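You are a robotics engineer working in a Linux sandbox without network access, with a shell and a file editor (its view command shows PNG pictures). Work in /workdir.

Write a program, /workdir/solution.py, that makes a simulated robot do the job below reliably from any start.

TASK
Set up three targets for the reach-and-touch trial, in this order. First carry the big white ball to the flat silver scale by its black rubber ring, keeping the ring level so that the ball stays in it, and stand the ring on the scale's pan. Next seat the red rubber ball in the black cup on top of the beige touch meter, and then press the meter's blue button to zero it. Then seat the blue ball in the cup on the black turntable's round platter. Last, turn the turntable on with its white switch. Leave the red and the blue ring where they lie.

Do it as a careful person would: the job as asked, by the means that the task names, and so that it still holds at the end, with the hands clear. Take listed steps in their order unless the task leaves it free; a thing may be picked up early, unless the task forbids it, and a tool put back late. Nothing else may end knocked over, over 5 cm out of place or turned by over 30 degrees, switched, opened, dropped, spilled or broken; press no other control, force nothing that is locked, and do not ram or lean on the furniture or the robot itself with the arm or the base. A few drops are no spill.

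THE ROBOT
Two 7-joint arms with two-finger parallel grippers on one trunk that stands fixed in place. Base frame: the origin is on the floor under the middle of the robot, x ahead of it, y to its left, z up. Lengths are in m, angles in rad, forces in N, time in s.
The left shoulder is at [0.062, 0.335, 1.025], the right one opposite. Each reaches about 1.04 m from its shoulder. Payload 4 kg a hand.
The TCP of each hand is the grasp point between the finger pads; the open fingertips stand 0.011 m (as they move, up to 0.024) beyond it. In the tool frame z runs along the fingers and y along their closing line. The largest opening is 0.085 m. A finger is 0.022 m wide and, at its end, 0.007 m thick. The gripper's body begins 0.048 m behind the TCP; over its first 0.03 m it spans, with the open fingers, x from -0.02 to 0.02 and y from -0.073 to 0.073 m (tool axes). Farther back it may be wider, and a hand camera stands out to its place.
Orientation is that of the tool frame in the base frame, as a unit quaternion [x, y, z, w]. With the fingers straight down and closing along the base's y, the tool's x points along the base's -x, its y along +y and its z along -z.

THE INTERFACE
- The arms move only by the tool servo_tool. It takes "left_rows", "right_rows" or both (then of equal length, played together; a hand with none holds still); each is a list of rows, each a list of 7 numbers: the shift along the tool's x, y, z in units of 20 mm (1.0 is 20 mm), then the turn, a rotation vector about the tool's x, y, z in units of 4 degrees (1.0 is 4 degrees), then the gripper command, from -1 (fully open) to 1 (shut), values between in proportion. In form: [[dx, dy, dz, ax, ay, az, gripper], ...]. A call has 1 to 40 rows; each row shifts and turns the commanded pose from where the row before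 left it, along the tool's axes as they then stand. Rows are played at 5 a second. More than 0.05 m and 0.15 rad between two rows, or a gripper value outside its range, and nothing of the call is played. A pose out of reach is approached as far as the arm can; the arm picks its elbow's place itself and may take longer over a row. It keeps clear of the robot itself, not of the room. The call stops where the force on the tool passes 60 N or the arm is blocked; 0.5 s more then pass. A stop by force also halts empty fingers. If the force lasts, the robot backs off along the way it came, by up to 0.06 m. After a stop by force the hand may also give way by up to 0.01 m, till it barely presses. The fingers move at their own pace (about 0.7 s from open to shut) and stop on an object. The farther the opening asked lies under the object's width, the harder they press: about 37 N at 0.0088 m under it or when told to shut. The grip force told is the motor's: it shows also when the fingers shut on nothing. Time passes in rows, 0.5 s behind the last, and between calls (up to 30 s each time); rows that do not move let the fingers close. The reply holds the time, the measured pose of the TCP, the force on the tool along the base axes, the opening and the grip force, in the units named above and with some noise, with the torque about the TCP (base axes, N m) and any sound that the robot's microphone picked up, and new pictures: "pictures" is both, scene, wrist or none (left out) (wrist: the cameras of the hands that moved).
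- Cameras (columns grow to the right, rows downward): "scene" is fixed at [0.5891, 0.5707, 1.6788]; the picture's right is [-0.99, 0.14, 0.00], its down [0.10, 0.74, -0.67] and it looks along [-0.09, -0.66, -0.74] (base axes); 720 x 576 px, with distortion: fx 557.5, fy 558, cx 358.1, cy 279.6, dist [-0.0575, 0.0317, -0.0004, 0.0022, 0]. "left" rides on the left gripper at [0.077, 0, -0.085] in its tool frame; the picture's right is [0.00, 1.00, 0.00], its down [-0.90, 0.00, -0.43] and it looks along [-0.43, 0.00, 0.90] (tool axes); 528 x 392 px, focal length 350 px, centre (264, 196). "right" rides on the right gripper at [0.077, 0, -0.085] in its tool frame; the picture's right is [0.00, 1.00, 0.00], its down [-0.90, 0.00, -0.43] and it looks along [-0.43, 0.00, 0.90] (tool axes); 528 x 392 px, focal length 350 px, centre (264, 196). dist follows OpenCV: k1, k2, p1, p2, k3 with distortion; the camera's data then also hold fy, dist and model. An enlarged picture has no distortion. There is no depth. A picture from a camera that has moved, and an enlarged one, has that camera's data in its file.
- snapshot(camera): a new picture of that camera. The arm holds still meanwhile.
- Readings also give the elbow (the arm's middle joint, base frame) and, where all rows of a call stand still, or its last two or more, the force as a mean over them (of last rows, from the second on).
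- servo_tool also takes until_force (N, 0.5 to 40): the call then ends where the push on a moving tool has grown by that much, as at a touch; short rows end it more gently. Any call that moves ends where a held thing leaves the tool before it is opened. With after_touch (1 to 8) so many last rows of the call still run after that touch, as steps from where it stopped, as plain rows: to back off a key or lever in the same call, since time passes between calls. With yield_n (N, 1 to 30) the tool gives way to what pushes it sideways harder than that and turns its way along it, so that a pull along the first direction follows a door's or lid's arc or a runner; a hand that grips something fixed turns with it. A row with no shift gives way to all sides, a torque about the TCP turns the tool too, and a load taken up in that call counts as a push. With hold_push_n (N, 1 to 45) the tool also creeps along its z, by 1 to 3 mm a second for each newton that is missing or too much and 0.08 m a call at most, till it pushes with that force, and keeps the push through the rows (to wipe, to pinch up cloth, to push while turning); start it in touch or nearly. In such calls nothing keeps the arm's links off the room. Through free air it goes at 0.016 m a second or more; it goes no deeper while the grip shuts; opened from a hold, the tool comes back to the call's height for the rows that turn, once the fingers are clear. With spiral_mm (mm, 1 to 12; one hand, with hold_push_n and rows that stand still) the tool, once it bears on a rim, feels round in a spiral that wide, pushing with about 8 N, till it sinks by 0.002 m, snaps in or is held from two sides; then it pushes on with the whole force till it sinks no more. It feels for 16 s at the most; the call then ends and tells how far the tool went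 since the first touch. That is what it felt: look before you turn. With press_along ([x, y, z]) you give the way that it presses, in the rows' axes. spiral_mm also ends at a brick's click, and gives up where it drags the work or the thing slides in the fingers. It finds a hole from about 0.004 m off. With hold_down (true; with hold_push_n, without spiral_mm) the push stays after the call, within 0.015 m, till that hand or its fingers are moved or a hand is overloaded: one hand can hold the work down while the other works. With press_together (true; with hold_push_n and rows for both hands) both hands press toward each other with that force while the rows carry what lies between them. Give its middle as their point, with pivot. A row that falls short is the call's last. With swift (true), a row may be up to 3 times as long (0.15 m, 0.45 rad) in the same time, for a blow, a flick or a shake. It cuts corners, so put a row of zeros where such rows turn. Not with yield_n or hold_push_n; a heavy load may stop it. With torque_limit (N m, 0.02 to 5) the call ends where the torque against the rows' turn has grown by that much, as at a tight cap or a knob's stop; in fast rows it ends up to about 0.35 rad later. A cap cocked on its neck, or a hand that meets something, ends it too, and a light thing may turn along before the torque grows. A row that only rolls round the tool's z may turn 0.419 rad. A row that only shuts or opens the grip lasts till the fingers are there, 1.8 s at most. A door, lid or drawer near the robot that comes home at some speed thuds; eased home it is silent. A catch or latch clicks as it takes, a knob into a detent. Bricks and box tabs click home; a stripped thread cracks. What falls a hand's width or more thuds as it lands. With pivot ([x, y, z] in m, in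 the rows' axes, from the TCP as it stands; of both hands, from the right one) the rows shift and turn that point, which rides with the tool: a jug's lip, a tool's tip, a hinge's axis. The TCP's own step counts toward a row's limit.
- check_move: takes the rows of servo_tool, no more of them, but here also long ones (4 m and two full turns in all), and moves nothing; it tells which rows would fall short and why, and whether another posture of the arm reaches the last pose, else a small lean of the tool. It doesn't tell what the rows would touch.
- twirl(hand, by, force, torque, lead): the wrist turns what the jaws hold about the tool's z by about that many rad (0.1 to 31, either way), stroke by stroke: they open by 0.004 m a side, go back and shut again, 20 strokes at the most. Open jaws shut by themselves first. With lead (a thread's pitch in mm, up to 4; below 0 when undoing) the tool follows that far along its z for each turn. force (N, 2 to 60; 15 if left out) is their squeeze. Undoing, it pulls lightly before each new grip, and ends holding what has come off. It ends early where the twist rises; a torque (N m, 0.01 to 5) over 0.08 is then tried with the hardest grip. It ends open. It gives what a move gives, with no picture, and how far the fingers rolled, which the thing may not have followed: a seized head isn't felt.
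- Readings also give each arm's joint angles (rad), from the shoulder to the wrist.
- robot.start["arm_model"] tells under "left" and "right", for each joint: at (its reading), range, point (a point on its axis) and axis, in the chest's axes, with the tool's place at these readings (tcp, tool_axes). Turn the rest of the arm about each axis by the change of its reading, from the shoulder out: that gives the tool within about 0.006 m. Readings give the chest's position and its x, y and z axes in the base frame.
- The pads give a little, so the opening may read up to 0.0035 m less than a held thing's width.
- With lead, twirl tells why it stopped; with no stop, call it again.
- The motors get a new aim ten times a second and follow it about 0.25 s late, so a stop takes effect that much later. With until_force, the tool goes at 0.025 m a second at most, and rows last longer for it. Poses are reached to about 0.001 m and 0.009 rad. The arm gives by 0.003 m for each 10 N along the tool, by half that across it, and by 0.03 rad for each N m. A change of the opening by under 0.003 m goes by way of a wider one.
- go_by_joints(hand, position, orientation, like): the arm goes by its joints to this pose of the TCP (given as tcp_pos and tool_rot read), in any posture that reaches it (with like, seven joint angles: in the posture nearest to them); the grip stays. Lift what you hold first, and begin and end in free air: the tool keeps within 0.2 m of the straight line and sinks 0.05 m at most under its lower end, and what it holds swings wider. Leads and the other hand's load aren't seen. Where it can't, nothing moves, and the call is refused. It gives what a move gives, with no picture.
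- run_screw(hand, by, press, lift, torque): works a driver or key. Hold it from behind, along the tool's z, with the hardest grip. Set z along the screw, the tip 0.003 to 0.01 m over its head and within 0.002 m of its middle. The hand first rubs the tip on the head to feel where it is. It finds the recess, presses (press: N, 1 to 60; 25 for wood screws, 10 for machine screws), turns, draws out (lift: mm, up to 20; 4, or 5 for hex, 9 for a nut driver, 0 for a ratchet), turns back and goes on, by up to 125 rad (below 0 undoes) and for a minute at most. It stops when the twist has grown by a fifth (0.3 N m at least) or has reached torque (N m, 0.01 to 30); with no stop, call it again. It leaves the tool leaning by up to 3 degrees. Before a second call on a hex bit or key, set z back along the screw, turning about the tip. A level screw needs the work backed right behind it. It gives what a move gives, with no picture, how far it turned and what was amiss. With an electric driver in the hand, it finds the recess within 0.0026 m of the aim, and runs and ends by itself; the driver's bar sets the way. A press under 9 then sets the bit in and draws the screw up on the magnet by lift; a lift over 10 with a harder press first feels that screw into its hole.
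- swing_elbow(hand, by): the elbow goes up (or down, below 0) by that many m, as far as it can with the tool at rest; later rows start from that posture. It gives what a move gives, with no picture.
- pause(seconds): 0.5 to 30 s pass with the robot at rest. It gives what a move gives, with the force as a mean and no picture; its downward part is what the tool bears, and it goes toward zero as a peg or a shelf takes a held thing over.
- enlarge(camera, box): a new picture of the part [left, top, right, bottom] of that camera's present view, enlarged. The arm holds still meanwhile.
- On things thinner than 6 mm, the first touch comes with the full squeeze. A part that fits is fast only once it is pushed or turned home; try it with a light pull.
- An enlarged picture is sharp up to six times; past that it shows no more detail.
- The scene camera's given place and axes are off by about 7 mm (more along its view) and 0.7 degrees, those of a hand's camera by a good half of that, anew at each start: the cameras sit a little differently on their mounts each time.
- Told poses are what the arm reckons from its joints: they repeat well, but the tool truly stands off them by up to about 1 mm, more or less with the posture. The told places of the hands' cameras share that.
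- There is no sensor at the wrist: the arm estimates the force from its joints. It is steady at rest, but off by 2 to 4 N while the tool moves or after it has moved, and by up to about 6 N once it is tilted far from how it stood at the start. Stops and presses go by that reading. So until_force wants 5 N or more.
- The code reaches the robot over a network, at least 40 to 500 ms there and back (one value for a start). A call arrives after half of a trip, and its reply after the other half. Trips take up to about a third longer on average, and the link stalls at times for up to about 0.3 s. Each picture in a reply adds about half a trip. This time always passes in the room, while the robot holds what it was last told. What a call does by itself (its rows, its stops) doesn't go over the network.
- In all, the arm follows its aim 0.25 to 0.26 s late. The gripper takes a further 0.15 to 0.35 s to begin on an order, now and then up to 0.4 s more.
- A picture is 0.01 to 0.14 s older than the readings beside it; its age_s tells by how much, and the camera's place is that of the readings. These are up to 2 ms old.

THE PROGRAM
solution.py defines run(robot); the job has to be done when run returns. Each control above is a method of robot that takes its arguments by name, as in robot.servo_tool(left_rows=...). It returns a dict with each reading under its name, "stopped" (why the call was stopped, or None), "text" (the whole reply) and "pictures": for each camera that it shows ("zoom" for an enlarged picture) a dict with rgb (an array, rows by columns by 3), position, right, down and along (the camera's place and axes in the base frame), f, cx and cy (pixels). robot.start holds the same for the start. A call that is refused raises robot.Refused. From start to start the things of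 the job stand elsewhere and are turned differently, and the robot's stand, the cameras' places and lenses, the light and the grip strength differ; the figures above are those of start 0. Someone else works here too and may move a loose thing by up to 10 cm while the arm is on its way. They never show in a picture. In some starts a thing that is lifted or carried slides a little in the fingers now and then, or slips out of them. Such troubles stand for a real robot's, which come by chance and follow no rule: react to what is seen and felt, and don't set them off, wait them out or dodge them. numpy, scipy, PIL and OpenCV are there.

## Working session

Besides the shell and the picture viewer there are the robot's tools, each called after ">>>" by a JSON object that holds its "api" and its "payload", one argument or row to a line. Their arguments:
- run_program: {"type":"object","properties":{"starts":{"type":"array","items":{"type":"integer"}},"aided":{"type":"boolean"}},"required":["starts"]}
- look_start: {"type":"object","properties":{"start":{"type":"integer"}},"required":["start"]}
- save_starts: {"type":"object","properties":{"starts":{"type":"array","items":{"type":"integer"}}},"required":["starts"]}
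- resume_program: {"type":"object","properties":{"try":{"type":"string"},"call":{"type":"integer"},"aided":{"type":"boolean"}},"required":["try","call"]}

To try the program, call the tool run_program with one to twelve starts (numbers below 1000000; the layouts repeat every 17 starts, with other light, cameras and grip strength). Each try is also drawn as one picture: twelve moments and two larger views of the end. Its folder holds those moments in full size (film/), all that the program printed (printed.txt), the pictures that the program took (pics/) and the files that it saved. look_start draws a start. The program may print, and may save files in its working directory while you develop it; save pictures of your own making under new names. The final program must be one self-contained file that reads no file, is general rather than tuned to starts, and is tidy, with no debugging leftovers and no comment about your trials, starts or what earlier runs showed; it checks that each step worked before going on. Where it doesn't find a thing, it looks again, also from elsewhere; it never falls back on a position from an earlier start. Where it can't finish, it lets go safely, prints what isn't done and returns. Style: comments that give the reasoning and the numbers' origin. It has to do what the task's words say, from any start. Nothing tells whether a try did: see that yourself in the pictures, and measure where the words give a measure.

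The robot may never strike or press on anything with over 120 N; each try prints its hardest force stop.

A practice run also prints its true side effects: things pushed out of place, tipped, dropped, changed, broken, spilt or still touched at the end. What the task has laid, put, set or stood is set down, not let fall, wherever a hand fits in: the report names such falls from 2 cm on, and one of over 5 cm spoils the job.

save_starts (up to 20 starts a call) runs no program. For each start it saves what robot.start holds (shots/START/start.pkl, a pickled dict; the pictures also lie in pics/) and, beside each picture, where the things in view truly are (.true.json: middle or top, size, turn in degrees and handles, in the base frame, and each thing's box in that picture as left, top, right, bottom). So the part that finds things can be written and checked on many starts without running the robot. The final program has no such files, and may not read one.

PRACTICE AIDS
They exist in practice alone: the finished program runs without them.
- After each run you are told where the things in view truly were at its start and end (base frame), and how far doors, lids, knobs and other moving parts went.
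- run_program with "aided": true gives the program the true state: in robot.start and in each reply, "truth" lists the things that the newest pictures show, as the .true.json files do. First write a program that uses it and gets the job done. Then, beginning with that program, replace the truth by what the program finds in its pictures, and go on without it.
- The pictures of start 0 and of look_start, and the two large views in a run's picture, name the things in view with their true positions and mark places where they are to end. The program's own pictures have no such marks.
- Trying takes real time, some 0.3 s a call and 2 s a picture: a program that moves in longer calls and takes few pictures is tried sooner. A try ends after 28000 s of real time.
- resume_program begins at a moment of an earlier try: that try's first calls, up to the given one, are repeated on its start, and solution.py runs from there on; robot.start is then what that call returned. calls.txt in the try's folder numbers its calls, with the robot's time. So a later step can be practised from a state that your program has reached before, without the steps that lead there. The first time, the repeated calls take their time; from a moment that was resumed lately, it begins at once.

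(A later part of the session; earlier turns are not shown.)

```bash
cd /workdir && ls dev runs && wc -l dev/p_*.py && cat dev/build.sh dev/ed.py && cat dev/p_head.py
```

```text
dev:
build.sh
e1.py
e2.py
e3.py
e4.py
e5.py
ed.py
lib0.py
m0.png
m1.png
m2.png
mont.py
off.py
p_arm.py
p_head.py
p_job.py
p_see.py
pr.sh
t1.py
t2.py
t3.py
t4.py
t5.py
t6.py
t7.py
t8.py
t9.py
tile.py
trailer.py
v.png
v2.png

runs:
002_start6
003_start11
004_start11
005_start11
006_start0
007_start13
007_start15
007_start2
007_start23
007_start27
007_start4
007_start5
007_start9
008_start4
009_start4
  269 dev/p_arm.py
   69 dev/p_head.py
  436 dev/p_job.py
  293 dev/p_see.py
 1067 total
#!/bin/bash
cd /workdir; cat dev/p_head.py dev/p_see.py dev/p_arm.py dev/p_job.py > solution.py
[ "$1" = final ] || cat dev/trailer.py >> solution.py
python -c "import ast;ast.parse(open('solution.py').read())"
def sub(f,a,b):
    s=open(f).read();assert s.count(a)>=1,(f,a);open(f,'w').write(s.replace(a,b))
def cut(f,a,b,new):
    s=open(f).read();i=s.index(a);j=s.index(b,i);open(f,'w').write(s[:i]+new+s[j:])
J='/workdir/dev/p_job.py';A='/workdir/dev/p_arm.py';S='/workdir/dev/p_see.py';H='/workdir/dev/p_head.py'
"""Sets up the three targets of the reach-and-touch trial.

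The hand cameras survey the table. The right hand carries the white ball by its ring to
the scale, seats the red ball on the touch meter and zeroes the meter; the left hand seats
the blue ball on the turntable and switches that on. Each thing is looked at again just
before the hand gets to it, and each step is checked before the next one begins.

Lengths are in m, forces in N. Yaw and pitch are in degrees. Sizes of things were measured
in rectified pictures and by touch; their places always come from the present pictures.
"""
from collections import namedtuple

import cv2
import numpy as np
from scipy.optimize import least_squares
from scipy.spatial.transform import Rotation

UP = np.array([0.0, 0.0, 1.0])
TABLE = 0.85                        # height of the table's top

WHITE_RADIUS = 0.05
WHITE_ON_RING = 0.052               # from the ring's foot to the middle of the white ball
RING_RADIUS, RING_HEIGHT = 0.0395, 0.014
BALL_RADIUS = {"red": 0.030, "blue": 0.028}

SCALE_HALF = np.array([0.11, 0.085])    # half its length and half its width
PAN_TOP = TABLE + 0.018
PAN_SHIFT = 0.018                   # the pan's middle lies this far behind the scale's
SCALE_PANEL = 0.086                 # display and tare button lie this far before it

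CUP_RADIUS = 0.0395                 # outside; both cups are alike
METER_RIM, METER_SEAT = TABLE + 0.075, TABLE + 0.066    # seat: where the ball's foot rests
BUTTON_TOP, BUTTON_SIDE = TABLE + 0.063, 0.02
BUTTON_FROM_CUP = np.array([-0.131, -0.045])            # in the meter's axes (x backward)

DECK_TOP, PLATTER_TOP = TABLE + 0.046, TABLE + 0.056    # the turntable's lid and platter
PLATTER_RADIUS, CUP_ORBIT = 0.095, 0.045
PLATTER_RIM, PLATTER_SEAT = TABLE + 0.072, TABLE + 0.063
DISPLAY_FROM_PLATTER = np.array([-0.148, 0.004])        # in the turntable's axes
DISPLAY_HALF = np.array([0.013, 0.043])
SWITCH_FROM_PLATTER = np.array([-0.148, 0.080])         # the lever's pivot


class Trouble(Exception):
    """A step could not be done, or did not work."""


def heading(yaw):
    return np.array([np.cos(np.radians(yaw)), np.sin(np.radians(yaw)), 0.0])


def bearing(vector):
    return np.degrees(np.arctan2(vector[1], vector[0]))


def at_height(point, z):
    return np.array([point[0], point[1], z])


def apart(a, b):
    """The distance of two points as seen from above."""
    return np.hypot(a[0] - b[0], a[1] - b[1])


def offset(origin, yaw, local):
    """Points given by x and y in a thing's own axes, in the base frame."""
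    return origin + np.asarray(local) @ np.array([heading(yaw), heading(yaw + 90)])
```

```bash
cd /workdir && cat dev/p_see.py
```

```text
# ---------------------------------------------------------------------------- seeing

# The left finger in its camera's picture when open, with 15 px for the mount's error.
FINGER_PIXELS = np.array([[0, 300], [80, 238], [165, 238], [165, 335], [130, 392], [0, 392]])

Scale = namedtuple("Scale", "middle yaw pan")
Meter = namedtuple("Meter", "cup button yaw")
Turntable = namedtuple("Turntable", "platter cup switch yaw")


class View:
    """A hand camera's picture. Pixels that fingers or other things hide are NaN."""

    def __init__(self, picture, balance, mount):
        self.focal = picture["f"]
        self.middle = np.array([picture["cx"], picture["cy"]]) - 0.5
        self.told_origin = np.array(picture["position"])
        self.told_axes = np.column_stack([picture[k] for k in ("right", "down", "along")])
        self.origin = self.told_origin + self.told_axes @ mount[:3]
        self.axes = self.told_axes @ Rotation.from_rotvec(mount[3:]).as_matrix()
        # A little blur against the grain; the added 4 keeps ratios of dark pixels calm.
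        self.rgb = (cv2.GaussianBlur(picture["rgb"].astype("f"), (0, 0), 0.8) + 4) / balance
        fingers = np.zeros(self.rgb.shape[:2], np.uint8)
        cv2.fillPoly(fingers, [FINGER_PIXELS], 1)
        self.rgb[(fingers | fingers[:, ::-1]) > 0] = np.nan

    @property
    def light(self):
        """The log of the brightness, so that differences don't depend on the exposure."""
        return np.log(self.rgb.mean(axis=2))

    def tint(self, colour):
        """How far red or blue stands out: 0 for grey, 1 for the pure colour."""
        red, green, blue = np.moveaxis(self.rgb, 2, 0)
        if colour == "red":
            return 1 - np.maximum(green, blue) / red
        return 1 - (red + green) / (2 * blue)

    def pixels(self, points):
        local = (points - self.origin) @ self.axes
        return self.middle + self.focal * local[..., :2] / np.maximum(local[..., 2:], 1e-3)

    def sample(self, image, points):
        where = self.pixels(points).astype("f")
        rows = where.reshape(-1, where.shape[-2], 2)
        values = cv2.remap(image, rows, None, cv2.INTER_LINEAR, borderValue=np.nan)
        return values.reshape(where.shape[:-1])

    def grid(self, near, half, cell, z, yaw=0):
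        """A square of points at height z, laid out along a thing's axes."""
        steps = np.arange(-half, half + cell / 2, cell)
        local = np.stack(np.meshgrid(steps, steps, indexing="ij"), axis=-1)
        return offset(at_height(near, z), yaw, local)

    def slid(self, point, z):
        """The point at height z that lies on the same line of sight."""
        sight = point - self.origin
        return self.origin + sight * (z - self.origin[2]) / sight[2]

    def aim(self, z):
        """The point at height z in the middle of the picture."""
        return self.slid(self.origin + self.axes[:, 2], z)

    def hide(self, spheres):
        for *centre, radius in spheres:
            corners = self.pixels(self.outline(np.array(centre), radius, solid=True))
            cv2.fillPoly(self.rgb, [corners.astype(np.int32)], (np.nan,) * 3)

    def outline(self, centres, radius, solid, count=24):
        """Points round level discs, or round the silhouettes of balls if solid."""
        turn = np.linspace(0, 2 * np.pi, count, endpoint=False)[:, None]
        centres = centres[..., None, :]
        if not solid:
            return centres + radius * np.hstack([np.cos(turn), np.sin(turn), 0 * turn])
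        sight = centres - self.origin
        distance = np.linalg.norm(sight, axis=-1, keepdims=True)
        across = np.cross(sight, self.axes[:, 0])
        across /= np.linalg.norm(across, axis=-1, keepdims=True)
        rim = across * np.cos(turn) + np.cross(sight / distance, across) * np.sin(turn)
        return centres + rim * radius / np.sqrt(np.maximum(1 - (radius / distance) ** 2, 0.1))


def mean_of_seen(values, least):
    """The mean over the last axis, or -1 where less than that share of it is seen."""
    seen = np.isfinite(values)
    mean = np.nansum(values, axis=-1) / np.maximum(seen.sum(axis=-1), 1)
    return np.where(seen.mean(axis=-1) >= least, mean, -1)


def fit_outline(view, image, guess, radius, solid, sign, bands=(0.12, 0.07, 0.04)):
    """Fits a level disc or a ball of known radius to the edges near a guess.

    sign is 1 for a thing brighter than what lies round it, -1 for a darker one and 0 for
    either. Gives the centre and the share of the seen outline that edges bear out.
    """
    centre = np.array(guess, float)
    for band in bands:
        sizes = radius * (1 + np.linspace(-band, band, 41))
        rings = np.array([view.outline(centre, size, solid, 72) for size in sizes])
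        pixel = np.linalg.norm(centre - view.origin) / view.focal
        fall = -np.gradient(view.sample(image, rings), sizes / pixel, axis=0)
        fall = sign * fall if sign else np.abs(fall)
        seen = np.flatnonzero(np.isfinite(fall).all(axis=0))
        # The grain makes steps of about 1 % a pixel; a true edge makes several.
        sharp = seen[fall[:, seen].max(axis=0) > 0.015]
        if len(sharp) < 20:
            return centre, 0.0
        rays = rings[fall[:, sharp].argmax(axis=0), sharp] - view.origin
        rays /= np.linalg.norm(rays, axis=1, keepdims=True)

        def misses(place):
            if solid:
                away = np.cross(rays, place - view.origin)
            else:
                away = view.origin + rays * (place[2] - view.origin[2]) / rays[:, 2:] - place
            return (np.linalg.norm(away, axis=1) - radius) / pixel

        fit = least_squares(misses, centre, loss="cauchy", x_scale=0.001)
        centre = fit.x
    return centre, np.sum(np.abs(fit.fun) < 1.2) / len(seen)


def find_round(view, z, radius, solid, sign, near=None, within=0.45):
    """All discs or balls of this size at about this height, the clearest first."""
    places = view.grid(view.aim(z) if near is None else near, within, radius / 9, z)
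    light = view.light
    inside = view.sample(light, view.outline(places, 0.87 * radius, solid))
    outside = view.sample(light, view.outline(places, 1.13 * radius, solid))
    # Each direction counts alike once its step reaches 20 %: a few strong ones are no circle.
    score = mean_of_seen(np.clip(sign * (inside - outside) / 0.2, -1, 1), 0.6)
    found = []
    while score.max() > 0.85:
        own = np.linalg.norm(places - places[score == score.max()][0], axis=-1) < radius
        guess = places[own & (score > score.max() - 0.04)].mean(axis=0)
        centre, support = fit_outline(view, light, guess, radius, solid, sign)
        # A ball's distance follows from its size in the picture, to within some 3 %. A disc
        # shows its side wall too, so its known height is the better guide.
        if support > 0.45 and abs(centre[2] - z) < 0.008 + (0.04 if solid else 0.1) * (view.origin[2] - z):
            found.append(centre if solid else view.slid(centre, z))
        score[own] = -1
    return found


def find_white_ball(view, foot=TABLE):
    found = find_round(view, foot + WHITE_ON_RING, WHITE_RADIUS, True, 1)
    return found[0] if found else None


def patches(view, colour, z, least_tint):
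    """The coloured patches of a picture, laid on height z: middle, area and girth.

    The girth is the radius of the largest circle in the patch, and the middle is that
    circle's. So a ball is told from an empty ring, even where the two touch.
    """
    cell = 0.001
    places = view.grid(view.aim(z), min(0.4, view.origin[2] - z), cell, z)
    tint = view.sample(view.tint(colour), places)
    mask = (tint > least_tint).astype(np.uint8)
    # Glints and seams leave gaps of a few mm.
    mask = cv2.morphologyEx(mask, cv2.MORPH_CLOSE, cv2.getStructuringElement(2, (9, 9)))
    depth = cv2.distanceTransform(mask, cv2.DIST_L2, cv2.DIST_MASK_PRECISE) * cell
    count, labels, stats, _ = cv2.connectedComponentsWithStats(mask)
    for label in range(1, count):
        area = stats[label, cv2.CC_STAT_AREA] * cell ** 2
        if area > 1e-4:
            own = np.where(labels == label, depth, 0)
            yield places[own >= own.max() - cell].mean(axis=0), area, own.max()


def find_small_ball(view, colour, foot=TABLE):
    """The middle of the red or blue ball. Nothing else of its colour is half as thick."""
    radius = BALL_RADIUS[colour]
    thick = [(girth, middle) for middle, _, girth in patches(view, colour, foot + radius, 0.25)
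             if 0.75 * radius < girth < 2 * radius]
    if not thick:
        return None
    girth, middle = max(thick, key=lambda patch: patch[0])
    if girth > 1.15 * radius:
        # The patch is as wide as the ring round the ball, so its middle is that of the ring.
        middle = at_height(view.slid(middle, foot + 0.011), middle[2])
    return middle


def find_buttons(view):
    """Blue patches that have the zero button's size; glare leaves it only a pale tint."""
    return [middle for middle, area, girth in patches(view, "blue", BUTTON_TOP, 0.14)
            if 0.6 < area / BUTTON_SIDE ** 2 < 2.2 and girth > 0.35 * BUTTON_SIDE]


def find_cups(view, rim, near=None, within=0.45):
    return find_round(view, rim, CUP_RADIUS, False, -1, near, within)


def find_meter(view):
    """The meter is the black cup that has a blue button at the right distance."""
    for button in find_buttons(view):
        for cup in find_cups(view, METER_RIM, button, 0.16):
            if abs(apart(cup, button) - np.linalg.norm(BUTTON_FROM_CUP)) < 0.012:
                return Meter(cup, button, bearing(button - cup) - bearing(BUTTON_FROM_CUP))
    return None


def find_switch(view, near, yaw):
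    """The pivot of the white lever that stands out from the black lid near this place."""
    places = view.grid(near, 0.03, 0.0005, DECK_TOP + 0.008, yaw)
    light = view.sample(view.light, places)
    # The lever and its foot show as 24 x 14 mm; lettering, screws and glints are thinner.
    white = (light > np.nanmedian(light) + 0.35).astype(np.uint8)
    white = cv2.morphologyEx(white, cv2.MORPH_OPEN, np.ones((13, 13), np.uint8))
    count, labels = cv2.connectedComponents(white)
    blots = [places[labels == label] for label in range(1, count)]
    middles = [blot.mean(axis=0) for blot in blots if 1e-4 < len(blot) * 0.0005 ** 2 < 6e-4]
    # While it is off, the lever leans forward, which puts the blot 4 mm before the pivot.
    pivots = [at_height(middle, DECK_TOP) + 0.004 * heading(yaw) for middle in middles]
    return min((p for p in pivots if apart(p, near) < 0.015),
               key=lambda p: apart(p, near), default=None)


def find_turntable(view):
    """A bright platter with a cup on it; the display on the lid tells where its front is."""
    yaws = np.arange(-180, 180, 0.5)
    edge = np.array([[x, y] for x in (-1, 1) for y in np.linspace(-0.9, 0.9, 10)]
                    + [[x, y] for x in (-0.5, 0, 0.5) for y in (-1, 1)])
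    margin = 0.003 * np.where(np.abs(edge) == 1, edge, 0)
    for platter in find_round(view, PLATTER_TOP, PLATTER_RADIUS, False, 1):
        lid = at_height(platter, DECK_TOP)
        inside, outside = (
            view.sample(view.light, np.array([offset(
                lid, yaw, DISPLAY_FROM_PLATTER + edge * DISPLAY_HALF + side * margin)
                for yaw in yaws])) for side in (-1, 1))
        score = mean_of_seen(np.clip((inside - outside) / 0.4, -1, 1), 0.7)
        if score.max() < 0.5:
            continue
        yaw = bearing(sum(heading(yaw) for yaw in yaws[score > score.max() - 0.05]))
        cups = [cup for cup in find_cups(view, PLATTER_RIM, platter, 0.06)
                if abs(apart(cup, platter) - CUP_ORBIT) < 0.008]
        if cups:
            return Turntable(platter, cups[0], offset(lid, yaw, SWITCH_FROM_PLATTER), yaw)
    return None


def find_scale(view, meter, before=None):
    """The scale, by its four edges: its polished top shows anything from white to grey."""
    cell, light = 0.002, view.light
    length, width = np.round(SCALE_HALF / cell).astype(int)
    near, half = (view.aim(PAN_TOP), 0.36) if before is None else (before.middle, 0.25)
    yaws = np.arange(-90, 90, 2.0) if before is None else before.yaw + np.arange(-40, 41, 2.0)
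    best = (0.6, None, None)
    for yaw in yaws:
        places = view.grid(near, half, cell, PAN_TOP, yaw)
        flat = view.sample(light, places)
        steps = [np.abs(np.gradient(flat, axis=axis)) for axis in (0, 1)]
        sides = []
        for axis, reach, span in ((0, length, width), (1, width, length)):
            # The share of a side, less its rounded corners, that shows an edge running the
            # right way. The less of it is seen, the nearer that share is taken to a half.
            edges = np.clip((steps[axis] - steps[1 - axis]) / 0.04, 0, 1)
            side = (2 * span - 15, 1) if axis == 0 else (1, 2 * span - 15)
            share = ((cv2.blur(np.nan_to_num(edges), side) + 0.1)
                     / (cv2.blur(np.isfinite(edges).astype("f"), side) + 0.2))
            sides += [np.roll(share, shift, axis) for shift in (-reach, reach)]
        # Within them the top is smooth, and on the whole no darker than the table.
        inner = (2 * width - 15, 2 * length - 15)
        rough = cv2.blur(np.nan_to_num(np.maximum(*steps) > 0.1).astype("f"), inner)
        seen = cv2.blur(np.isfinite(flat).astype("f"), inner)
        level = cv2.blur(np.nan_to_num(flat), inner)
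        score = 0.75 * np.mean(sides, axis=0) + 0.25 * np.min(sides, axis=0) - rough
        score[(seen < 0.4) | (level < -0.2)] = 0
        if meter is not None:                           # its top has much the same outline
            meter_middle = offset(at_height(meter.cup, PAN_TOP), meter.yaw, [-0.055, 0])
            score[np.linalg.norm(places - meter_middle, axis=-1) < 0.13] = 0
        score[:length] = score[-length:] = score[:, :width] = score[:, -width:] = 0
        if score.max() > best[0]:
            best = (score.max(), places[np.unravel_index(score.argmax(), score.shape)], yaw)
    _, middle, yaw = best
    DBG['scale']=best[0];print('SCALE',best)
    if middle is None:
        return None
    if before is None:
        # The front end is the one with the sharp print of the display and the tare button.
        detail = np.abs(light - cv2.GaussianBlur(light, (0, 0), 2))
        panel = np.stack(np.meshgrid(np.linspace(-0.01, 0.01, 15) - SCALE_PANEL,
                                     np.linspace(-0.066, 0.03, 60)), axis=-1).reshape(-1, 2)
        front, back = (mean_of_seen(view.sample(detail, offset(middle, yaw + turn, panel)), 0.5)
                       for turn in (0, 180))
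        DBG['fb']=(front,back)
        if min(front, back) < 0:
            return None
        yaw += 180 * (back > front)
    return Scale(middle, yaw, offset(middle, yaw, [PAN_SHIFT, 0]))


DBG={}
```

```bash
cd /workdir && cat dev/p_arm.py
```

```text
# ---------------------------------------------------------------------------- moving

OPEN = 0.085
CAMERA = np.array([0.077, 0, -0.085])       # in the tool's axes
CAMERA_TILT = 25.4                          # it looks this much steeper than the fingers
# The TCP's height for free travel: go_by_joints may sink 0.05 m under it, and the fingers
# then still pass 0.04 m over the highest thing, the red ball on the meter.
SAFE = TABLE + 0.24
# Joint angles with the elbow up and out, well off the straight-up upper arm where the
# shoulder would have to spin round. The two arms' joints are mirror images of each other.
EASY_POSTURE = np.array([-0.3, 0.8, -0.7, 1.4, 0.3, 1.0, 0.0])
EASY_WEIGHT = np.array([0.3, 1.0, 0.6, 0.0, 0.3, 0.6, 0.3])

# The open hand and the wrist as spheres in the tool's axes: x, y, z and radius.
HAND_SPHERES = np.array(
    [[0, side * y, z, radius] for side in (-1, 1) for y, z, radius in
     ((0.046, 0.002, 0.011), (0.05, -0.025, 0.013), (0.053, -0.06, 0.02))]
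    + [[0, 0, -0.07, 0.03], [-0.032, 0, -0.1, 0.025], [*CAMERA, 0.03]]
    + [[0, 0, z, 0.047] for z in np.arange(-0.11, -0.32, -0.04)])

Pose = namedtuple("Pose", "position axes")
# An upright box on the table, given by the middle of its top, and all that lies within
# `rounding` of it. With no width, that makes a ball on a post.
Block = namedtuple("Block", "top yaw half rounding")


def tool_axes(yaw, pitch):
    """Fingers pointing toward yaw and pitch under level, with the camera on top."""
    sine, cosine = np.sin(np.radians(pitch)), np.cos(np.radians(pitch))
    x, z = heading(yaw) * sine + UP * cosine, heading(yaw) * cosine - UP * sine
    return np.column_stack([x, np.cross(z, x), z])


def shifted(pose, shift):
    return Pose(pose.position + shift, pose.axes)


def between(a, b, share):
    turn = Rotation.from_matrix(a.axes.T @ b.axes).as_rotvec()
    return Pose(a.position + share * (b.position - a.position),
                a.axes @ Rotation.from_rotvec(share * turn).as_matrix())


def camera_pose(target, distance, yaw, slope=90):
    """The pose from which the hand's camera looks down this slope at the target."""
    axes = tool_axes(yaw, slope - CAMERA_TILT)
    return Pose(target - distance * tool_axes(yaw, slope)[:, 2] - axes @ CAMERA, axes)


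def hand_spheres(pose):
    return np.column_stack([pose.position + HAND_SPHERES[:, :3] @ pose.axes.T, HAND_SPHERES[:, 3]])


def clearance(spheres, blocks):
    """The least gap between the spheres and the blocks; below 0 they overlap."""
    gaps = [1.0]
    for block in blocks:
        local = (spheres[:, :3] - block.top) @ Rotation.from_euler(
            "z", block.yaw, degrees=True).as_matrix()
        local[:, :2] = np.abs(local[:, :2]) - block.half
        outside = np.linalg.norm(np.maximum(local, 0), axis=1)
        gaps.append(np.min(outside - block.rounding - spheres[:, 3]))
    return min(gaps)


def fingertip(opening):
    """How far the fingertips stand beyond the TCP: they swing forward as they shut.

    An arc of the fingers' 0.0575 m links, from 0.011 when open to 0.024 when shut.
    """
    return np.sqrt(0.0575 ** 2 - (opening / 2 - 0.0055) ** 2) - 0.033


class Arm:
    """The arm's geometry, to choose postures and to tell how easy a pose is."""

    def __init__(self, start, side):
        model = start["arm_model"][side]
        self.mirror = 1 if side == "right" else -1
        self.zero, self.range = np.array(model["at"]), np.array(model["range"])
        self.points = np.array(model["point"]) + start["chest position"]
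        self.directions = np.array(model["axis"])
        self.tool = Pose(np.array(model["tcp"]) + start["chest position"],
                         np.array(model["tool_axes"]).T)
        self.shoulder = self.points[1]

    def forward(self, joints):
        """The tool's pose, and its Jacobian."""
        turns = Rotation.from_rotvec(self.directions * (joints - self.zero)[:, None]).as_matrix()
        axes, shift, points, directions = np.eye(3), np.zeros(3), [], []
        for point, direction, turn in zip(self.points, self.directions, turns):
            points.append(axes @ point + shift)
            directions.append(axes @ direction)
            shift, axes = shift + axes @ (point - turn @ point), axes @ turn
        position = axes @ self.tool.position + shift
        jacobian = np.hstack([np.cross(directions, position - np.array(points)), directions]).T
        return Pose(position, axes @ self.tool.axes), jacobian

    def posture(self, pose):
        """The joint angles nearest to the easy posture that reach the pose, or None."""
        joints = EASY_POSTURE.copy()
        for step in range(80):
            now, jacobian = self.forward(joints)
            error = np.r_[pose.position - now.position,
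                          Rotation.from_matrix(pose.axes @ now.axes.T).as_rotvec()]
            pull = 0.4 * EASY_WEIGHT * (EASY_POSTURE - joints) * (step < 65)
            change = pull + jacobian.T @ np.linalg.solve(
                jacobian @ jacobian.T + 1e-4 * np.eye(6), error - jacobian @ pull)
            joints = np.clip(joints + change / max(1, np.abs(change).max() / 0.3), *self.range.T)
        return joints if np.abs(error).max() < 0.001 else None

    def ease(self, pose):
        """How far (rad) the joints stay from their ends at this pose; -1 if out of reach."""
        joints = self.posture(pose)
        if joints is None:
            return -1
        # An elbow bent by under 0.3 rad has next to no reach left.
        return min(np.min(joints - self.range[:, 0]), np.min(self.range[:, 1] - joints),
                   joints[3] - 0.3)


class Hand:
    """One arm with its gripper and camera. A move that doesn't arrive raises Trouble."""

    def __init__(self, robot, side):
        self.robot, self.side = robot, side
        self.arm = Arm(robot.start, side)
        self.reply = robot.start
        self.opening = OPEN                 # as asked of the fingers
        self.taken_from = None              # the pose at which the held thing was gripped
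        self.balance = None
        self.mount = np.zeros(6)            # the camera's shift and turn off its told place

    def reading(self, name):
        return self.reply[f"{self.side}_{name}"]

    @property
    def pose(self):
        return Pose(np.array(self.reading("tcp_pos")),
                    Rotation.from_quat(self.reading("tool_rot")).as_matrix())

    def holds(self, least, most):
        return least < self.reading("width") < most and self.reading("grasp_force") > 6

    def look(self):
        picture = self.robot.snapshot(camera=self.side)["pictures"][self.side]
        if self.balance is None:
            # The first picture shows mostly the grey table, which so becomes (1, 1, 1).
            upper = picture["rgb"][:FINGER_PIXELS[:, 1].min()].reshape(-1, 3)
            self.balance = np.median(upper, axis=0).astype("f") + 4
        return View(picture, self.balance, self.mount)

    def rows(self, poses, step):
        """servo_tool's rows for straight lines from the present pose through these."""
        rows, last = [], self.pose
        for pose in poses:
            shift = pose.position - last.position
            turn = Rotation.from_matrix(last.axes.T @ pose.axes).as_rotvec()
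            count = int(max(np.linalg.norm(shift) / step, np.linalg.norm(turn) / (4 * step))) + 1
            for row in range(count):
                axes = between(last, pose, row / count).axes
                rows.append([*(axes.T @ shift / count / 0.02), *(np.degrees(turn) / count / 4),
                             1 - 2 * self.opening / OPEN])
            last = pose
        return np.array(rows).tolist()

    def play(self, rows, **options):
        """Plays the rows, and gives the reason if they were stopped."""
        for first in range(0, len(rows), 40):
            self.reply = self.robot.servo_tool(
                **{f"{self.side}_rows": rows[first:first + 40]}, **options)
            if self.reply["stopped"] or "out of reach" in self.reply["text"]:
                return self.reply["stopped"] or "the pose is out of reach"
        return None

    def can_follow(self, poses):
        """Whether the servo gets through these poses from the present posture."""
        reply = self.robot.check_move(**{f"{self.side}_rows": self.rows(poses, 0.08)})
        print('CHECK', reply["text"][:300])
        return "every row is in reach" in reply["text"]

    def move(self, pose, step=0.03, within=0.003):
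        """A straight move at `step` a row, mended until it is within that of the pose."""
        for _ in range(3):
            stopped = self.play(self.rows([pose], step))
            if stopped:
                raise Trouble(f"the {self.side} hand was stopped: {stopped}")
            miss = np.linalg.norm(self.pose.position - pose.position)
            if miss < within:
                return
        if miss > 0.003:
            raise Trouble(f"the {self.side} hand stays {miss:.3f} m off its aim")

    def feel(self, shift, force=5):
        """Creeps by that shift, and tells whether a touch ended it."""
        stopped = self.play(self.rows([shifted(self.pose, shift)], 0.001), until_force=force)
        if stopped and "force on the tool changed" not in stopped:
            raise Trouble(f"the {self.side} hand was stopped: {stopped}")
        return bool(stopped)

    def grip(self, opening):
        self.opening = opening
        self.play(self.rows([self.pose], 1))

    def rise(self):
        if self.pose.position[2] < SAFE - 0.01:
            self.move(Pose(at_height(self.pose.position, SAFE), self.pose.axes))

    def travel(self, pose):
        """Goes anywhere: up, across by the joints into an easy posture, and down."""
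        high = shifted(pose, UP * max(0, SAFE - pose.position[2]))
        joints = self.arm.posture(high)
        if joints is None:
            raise Trouble(f"the {self.side} hand can't reach {pose.position.round(2)}")
        self.rise()
        self.reply = self.robot.go_by_joints(
            hand=self.side, position=high.position.tolist(), like=joints.tolist(),
            orientation=Rotation.from_matrix(high.axes).as_quat().tolist())
        if self.reply["stopped"]:
            raise Trouble(f"the {self.side} arm was stopped: {self.reply['stopped']}")
        if pose.position[2] < SAFE:
            self.move(pose)

    def park(self):
        """High up on its own side, out of the other hand's way."""
        place = np.array([0.55, -0.45 * self.arm.mirror, SAFE + 0.06])
        if apart(self.pose.position, place) > 0.05:
            self.travel(Pose(place, tool_axes(0, 65)))

    def yaw_to(self, point):
        return bearing(point - self.arm.shoulder)

    def look_at(self, point, distance, turn=0):
        """A picture of the point from straight above, or as nearly so as the arm reaches."""
        for slope in (90, 80, 70, 60):
            pose = camera_pose(point, distance, self.yaw_to(point) + turn, slope)
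            if self.arm.ease(shifted(pose, UP * max(0, SAFE - pose.position[2]))) > 0.1:
                break
        self.travel(pose)
        return self.look()

    def calibrate(self, sightings):
        """Finds the camera's mount from views of one point, and gives that point.

        Each sighting is a view and the point as placed by it. A mount's error turns with
        the hand while the point stays, which tells the two apart. The weights are the
        spreads to be expected: 2.5 mm and 0.3 degrees for the mount, 0.6 mm across a line of
        sight, more along it, and 1 mm for the point's known height.
        """
        def misfit(unknown):
            shift, turn, point = unknown.reshape(3, 3)
            parts = [shift / 0.0025, turn / 0.005, [(point[2] - height) / 0.001]]
            for view, seen, _ in sightings:
                sight = (seen - view.origin) @ view.axes
                miss = ((point - view.told_origin) @ view.told_axes
                        - shift - sight - np.cross(turn, sight))
                along = sight * (miss @ sight) / (sight @ sight)
                parts += [(miss - along) / 0.0006, along / (0.0006 + 0.03 * sight @ sight)]
            return np.concatenate(parts)

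        height = sightings[0][2]
        fit = least_squares(misfit, np.r_[np.zeros(6), sightings[0][1]], x_scale=0.001)
        # A sound fit leaves 1 to 4; more means that the point moved between the views.
        if fit.cost > 12:
            raise Trouble("the views don't agree")
        self.mount = fit.x[:6]
        return fit.x[6:]
```

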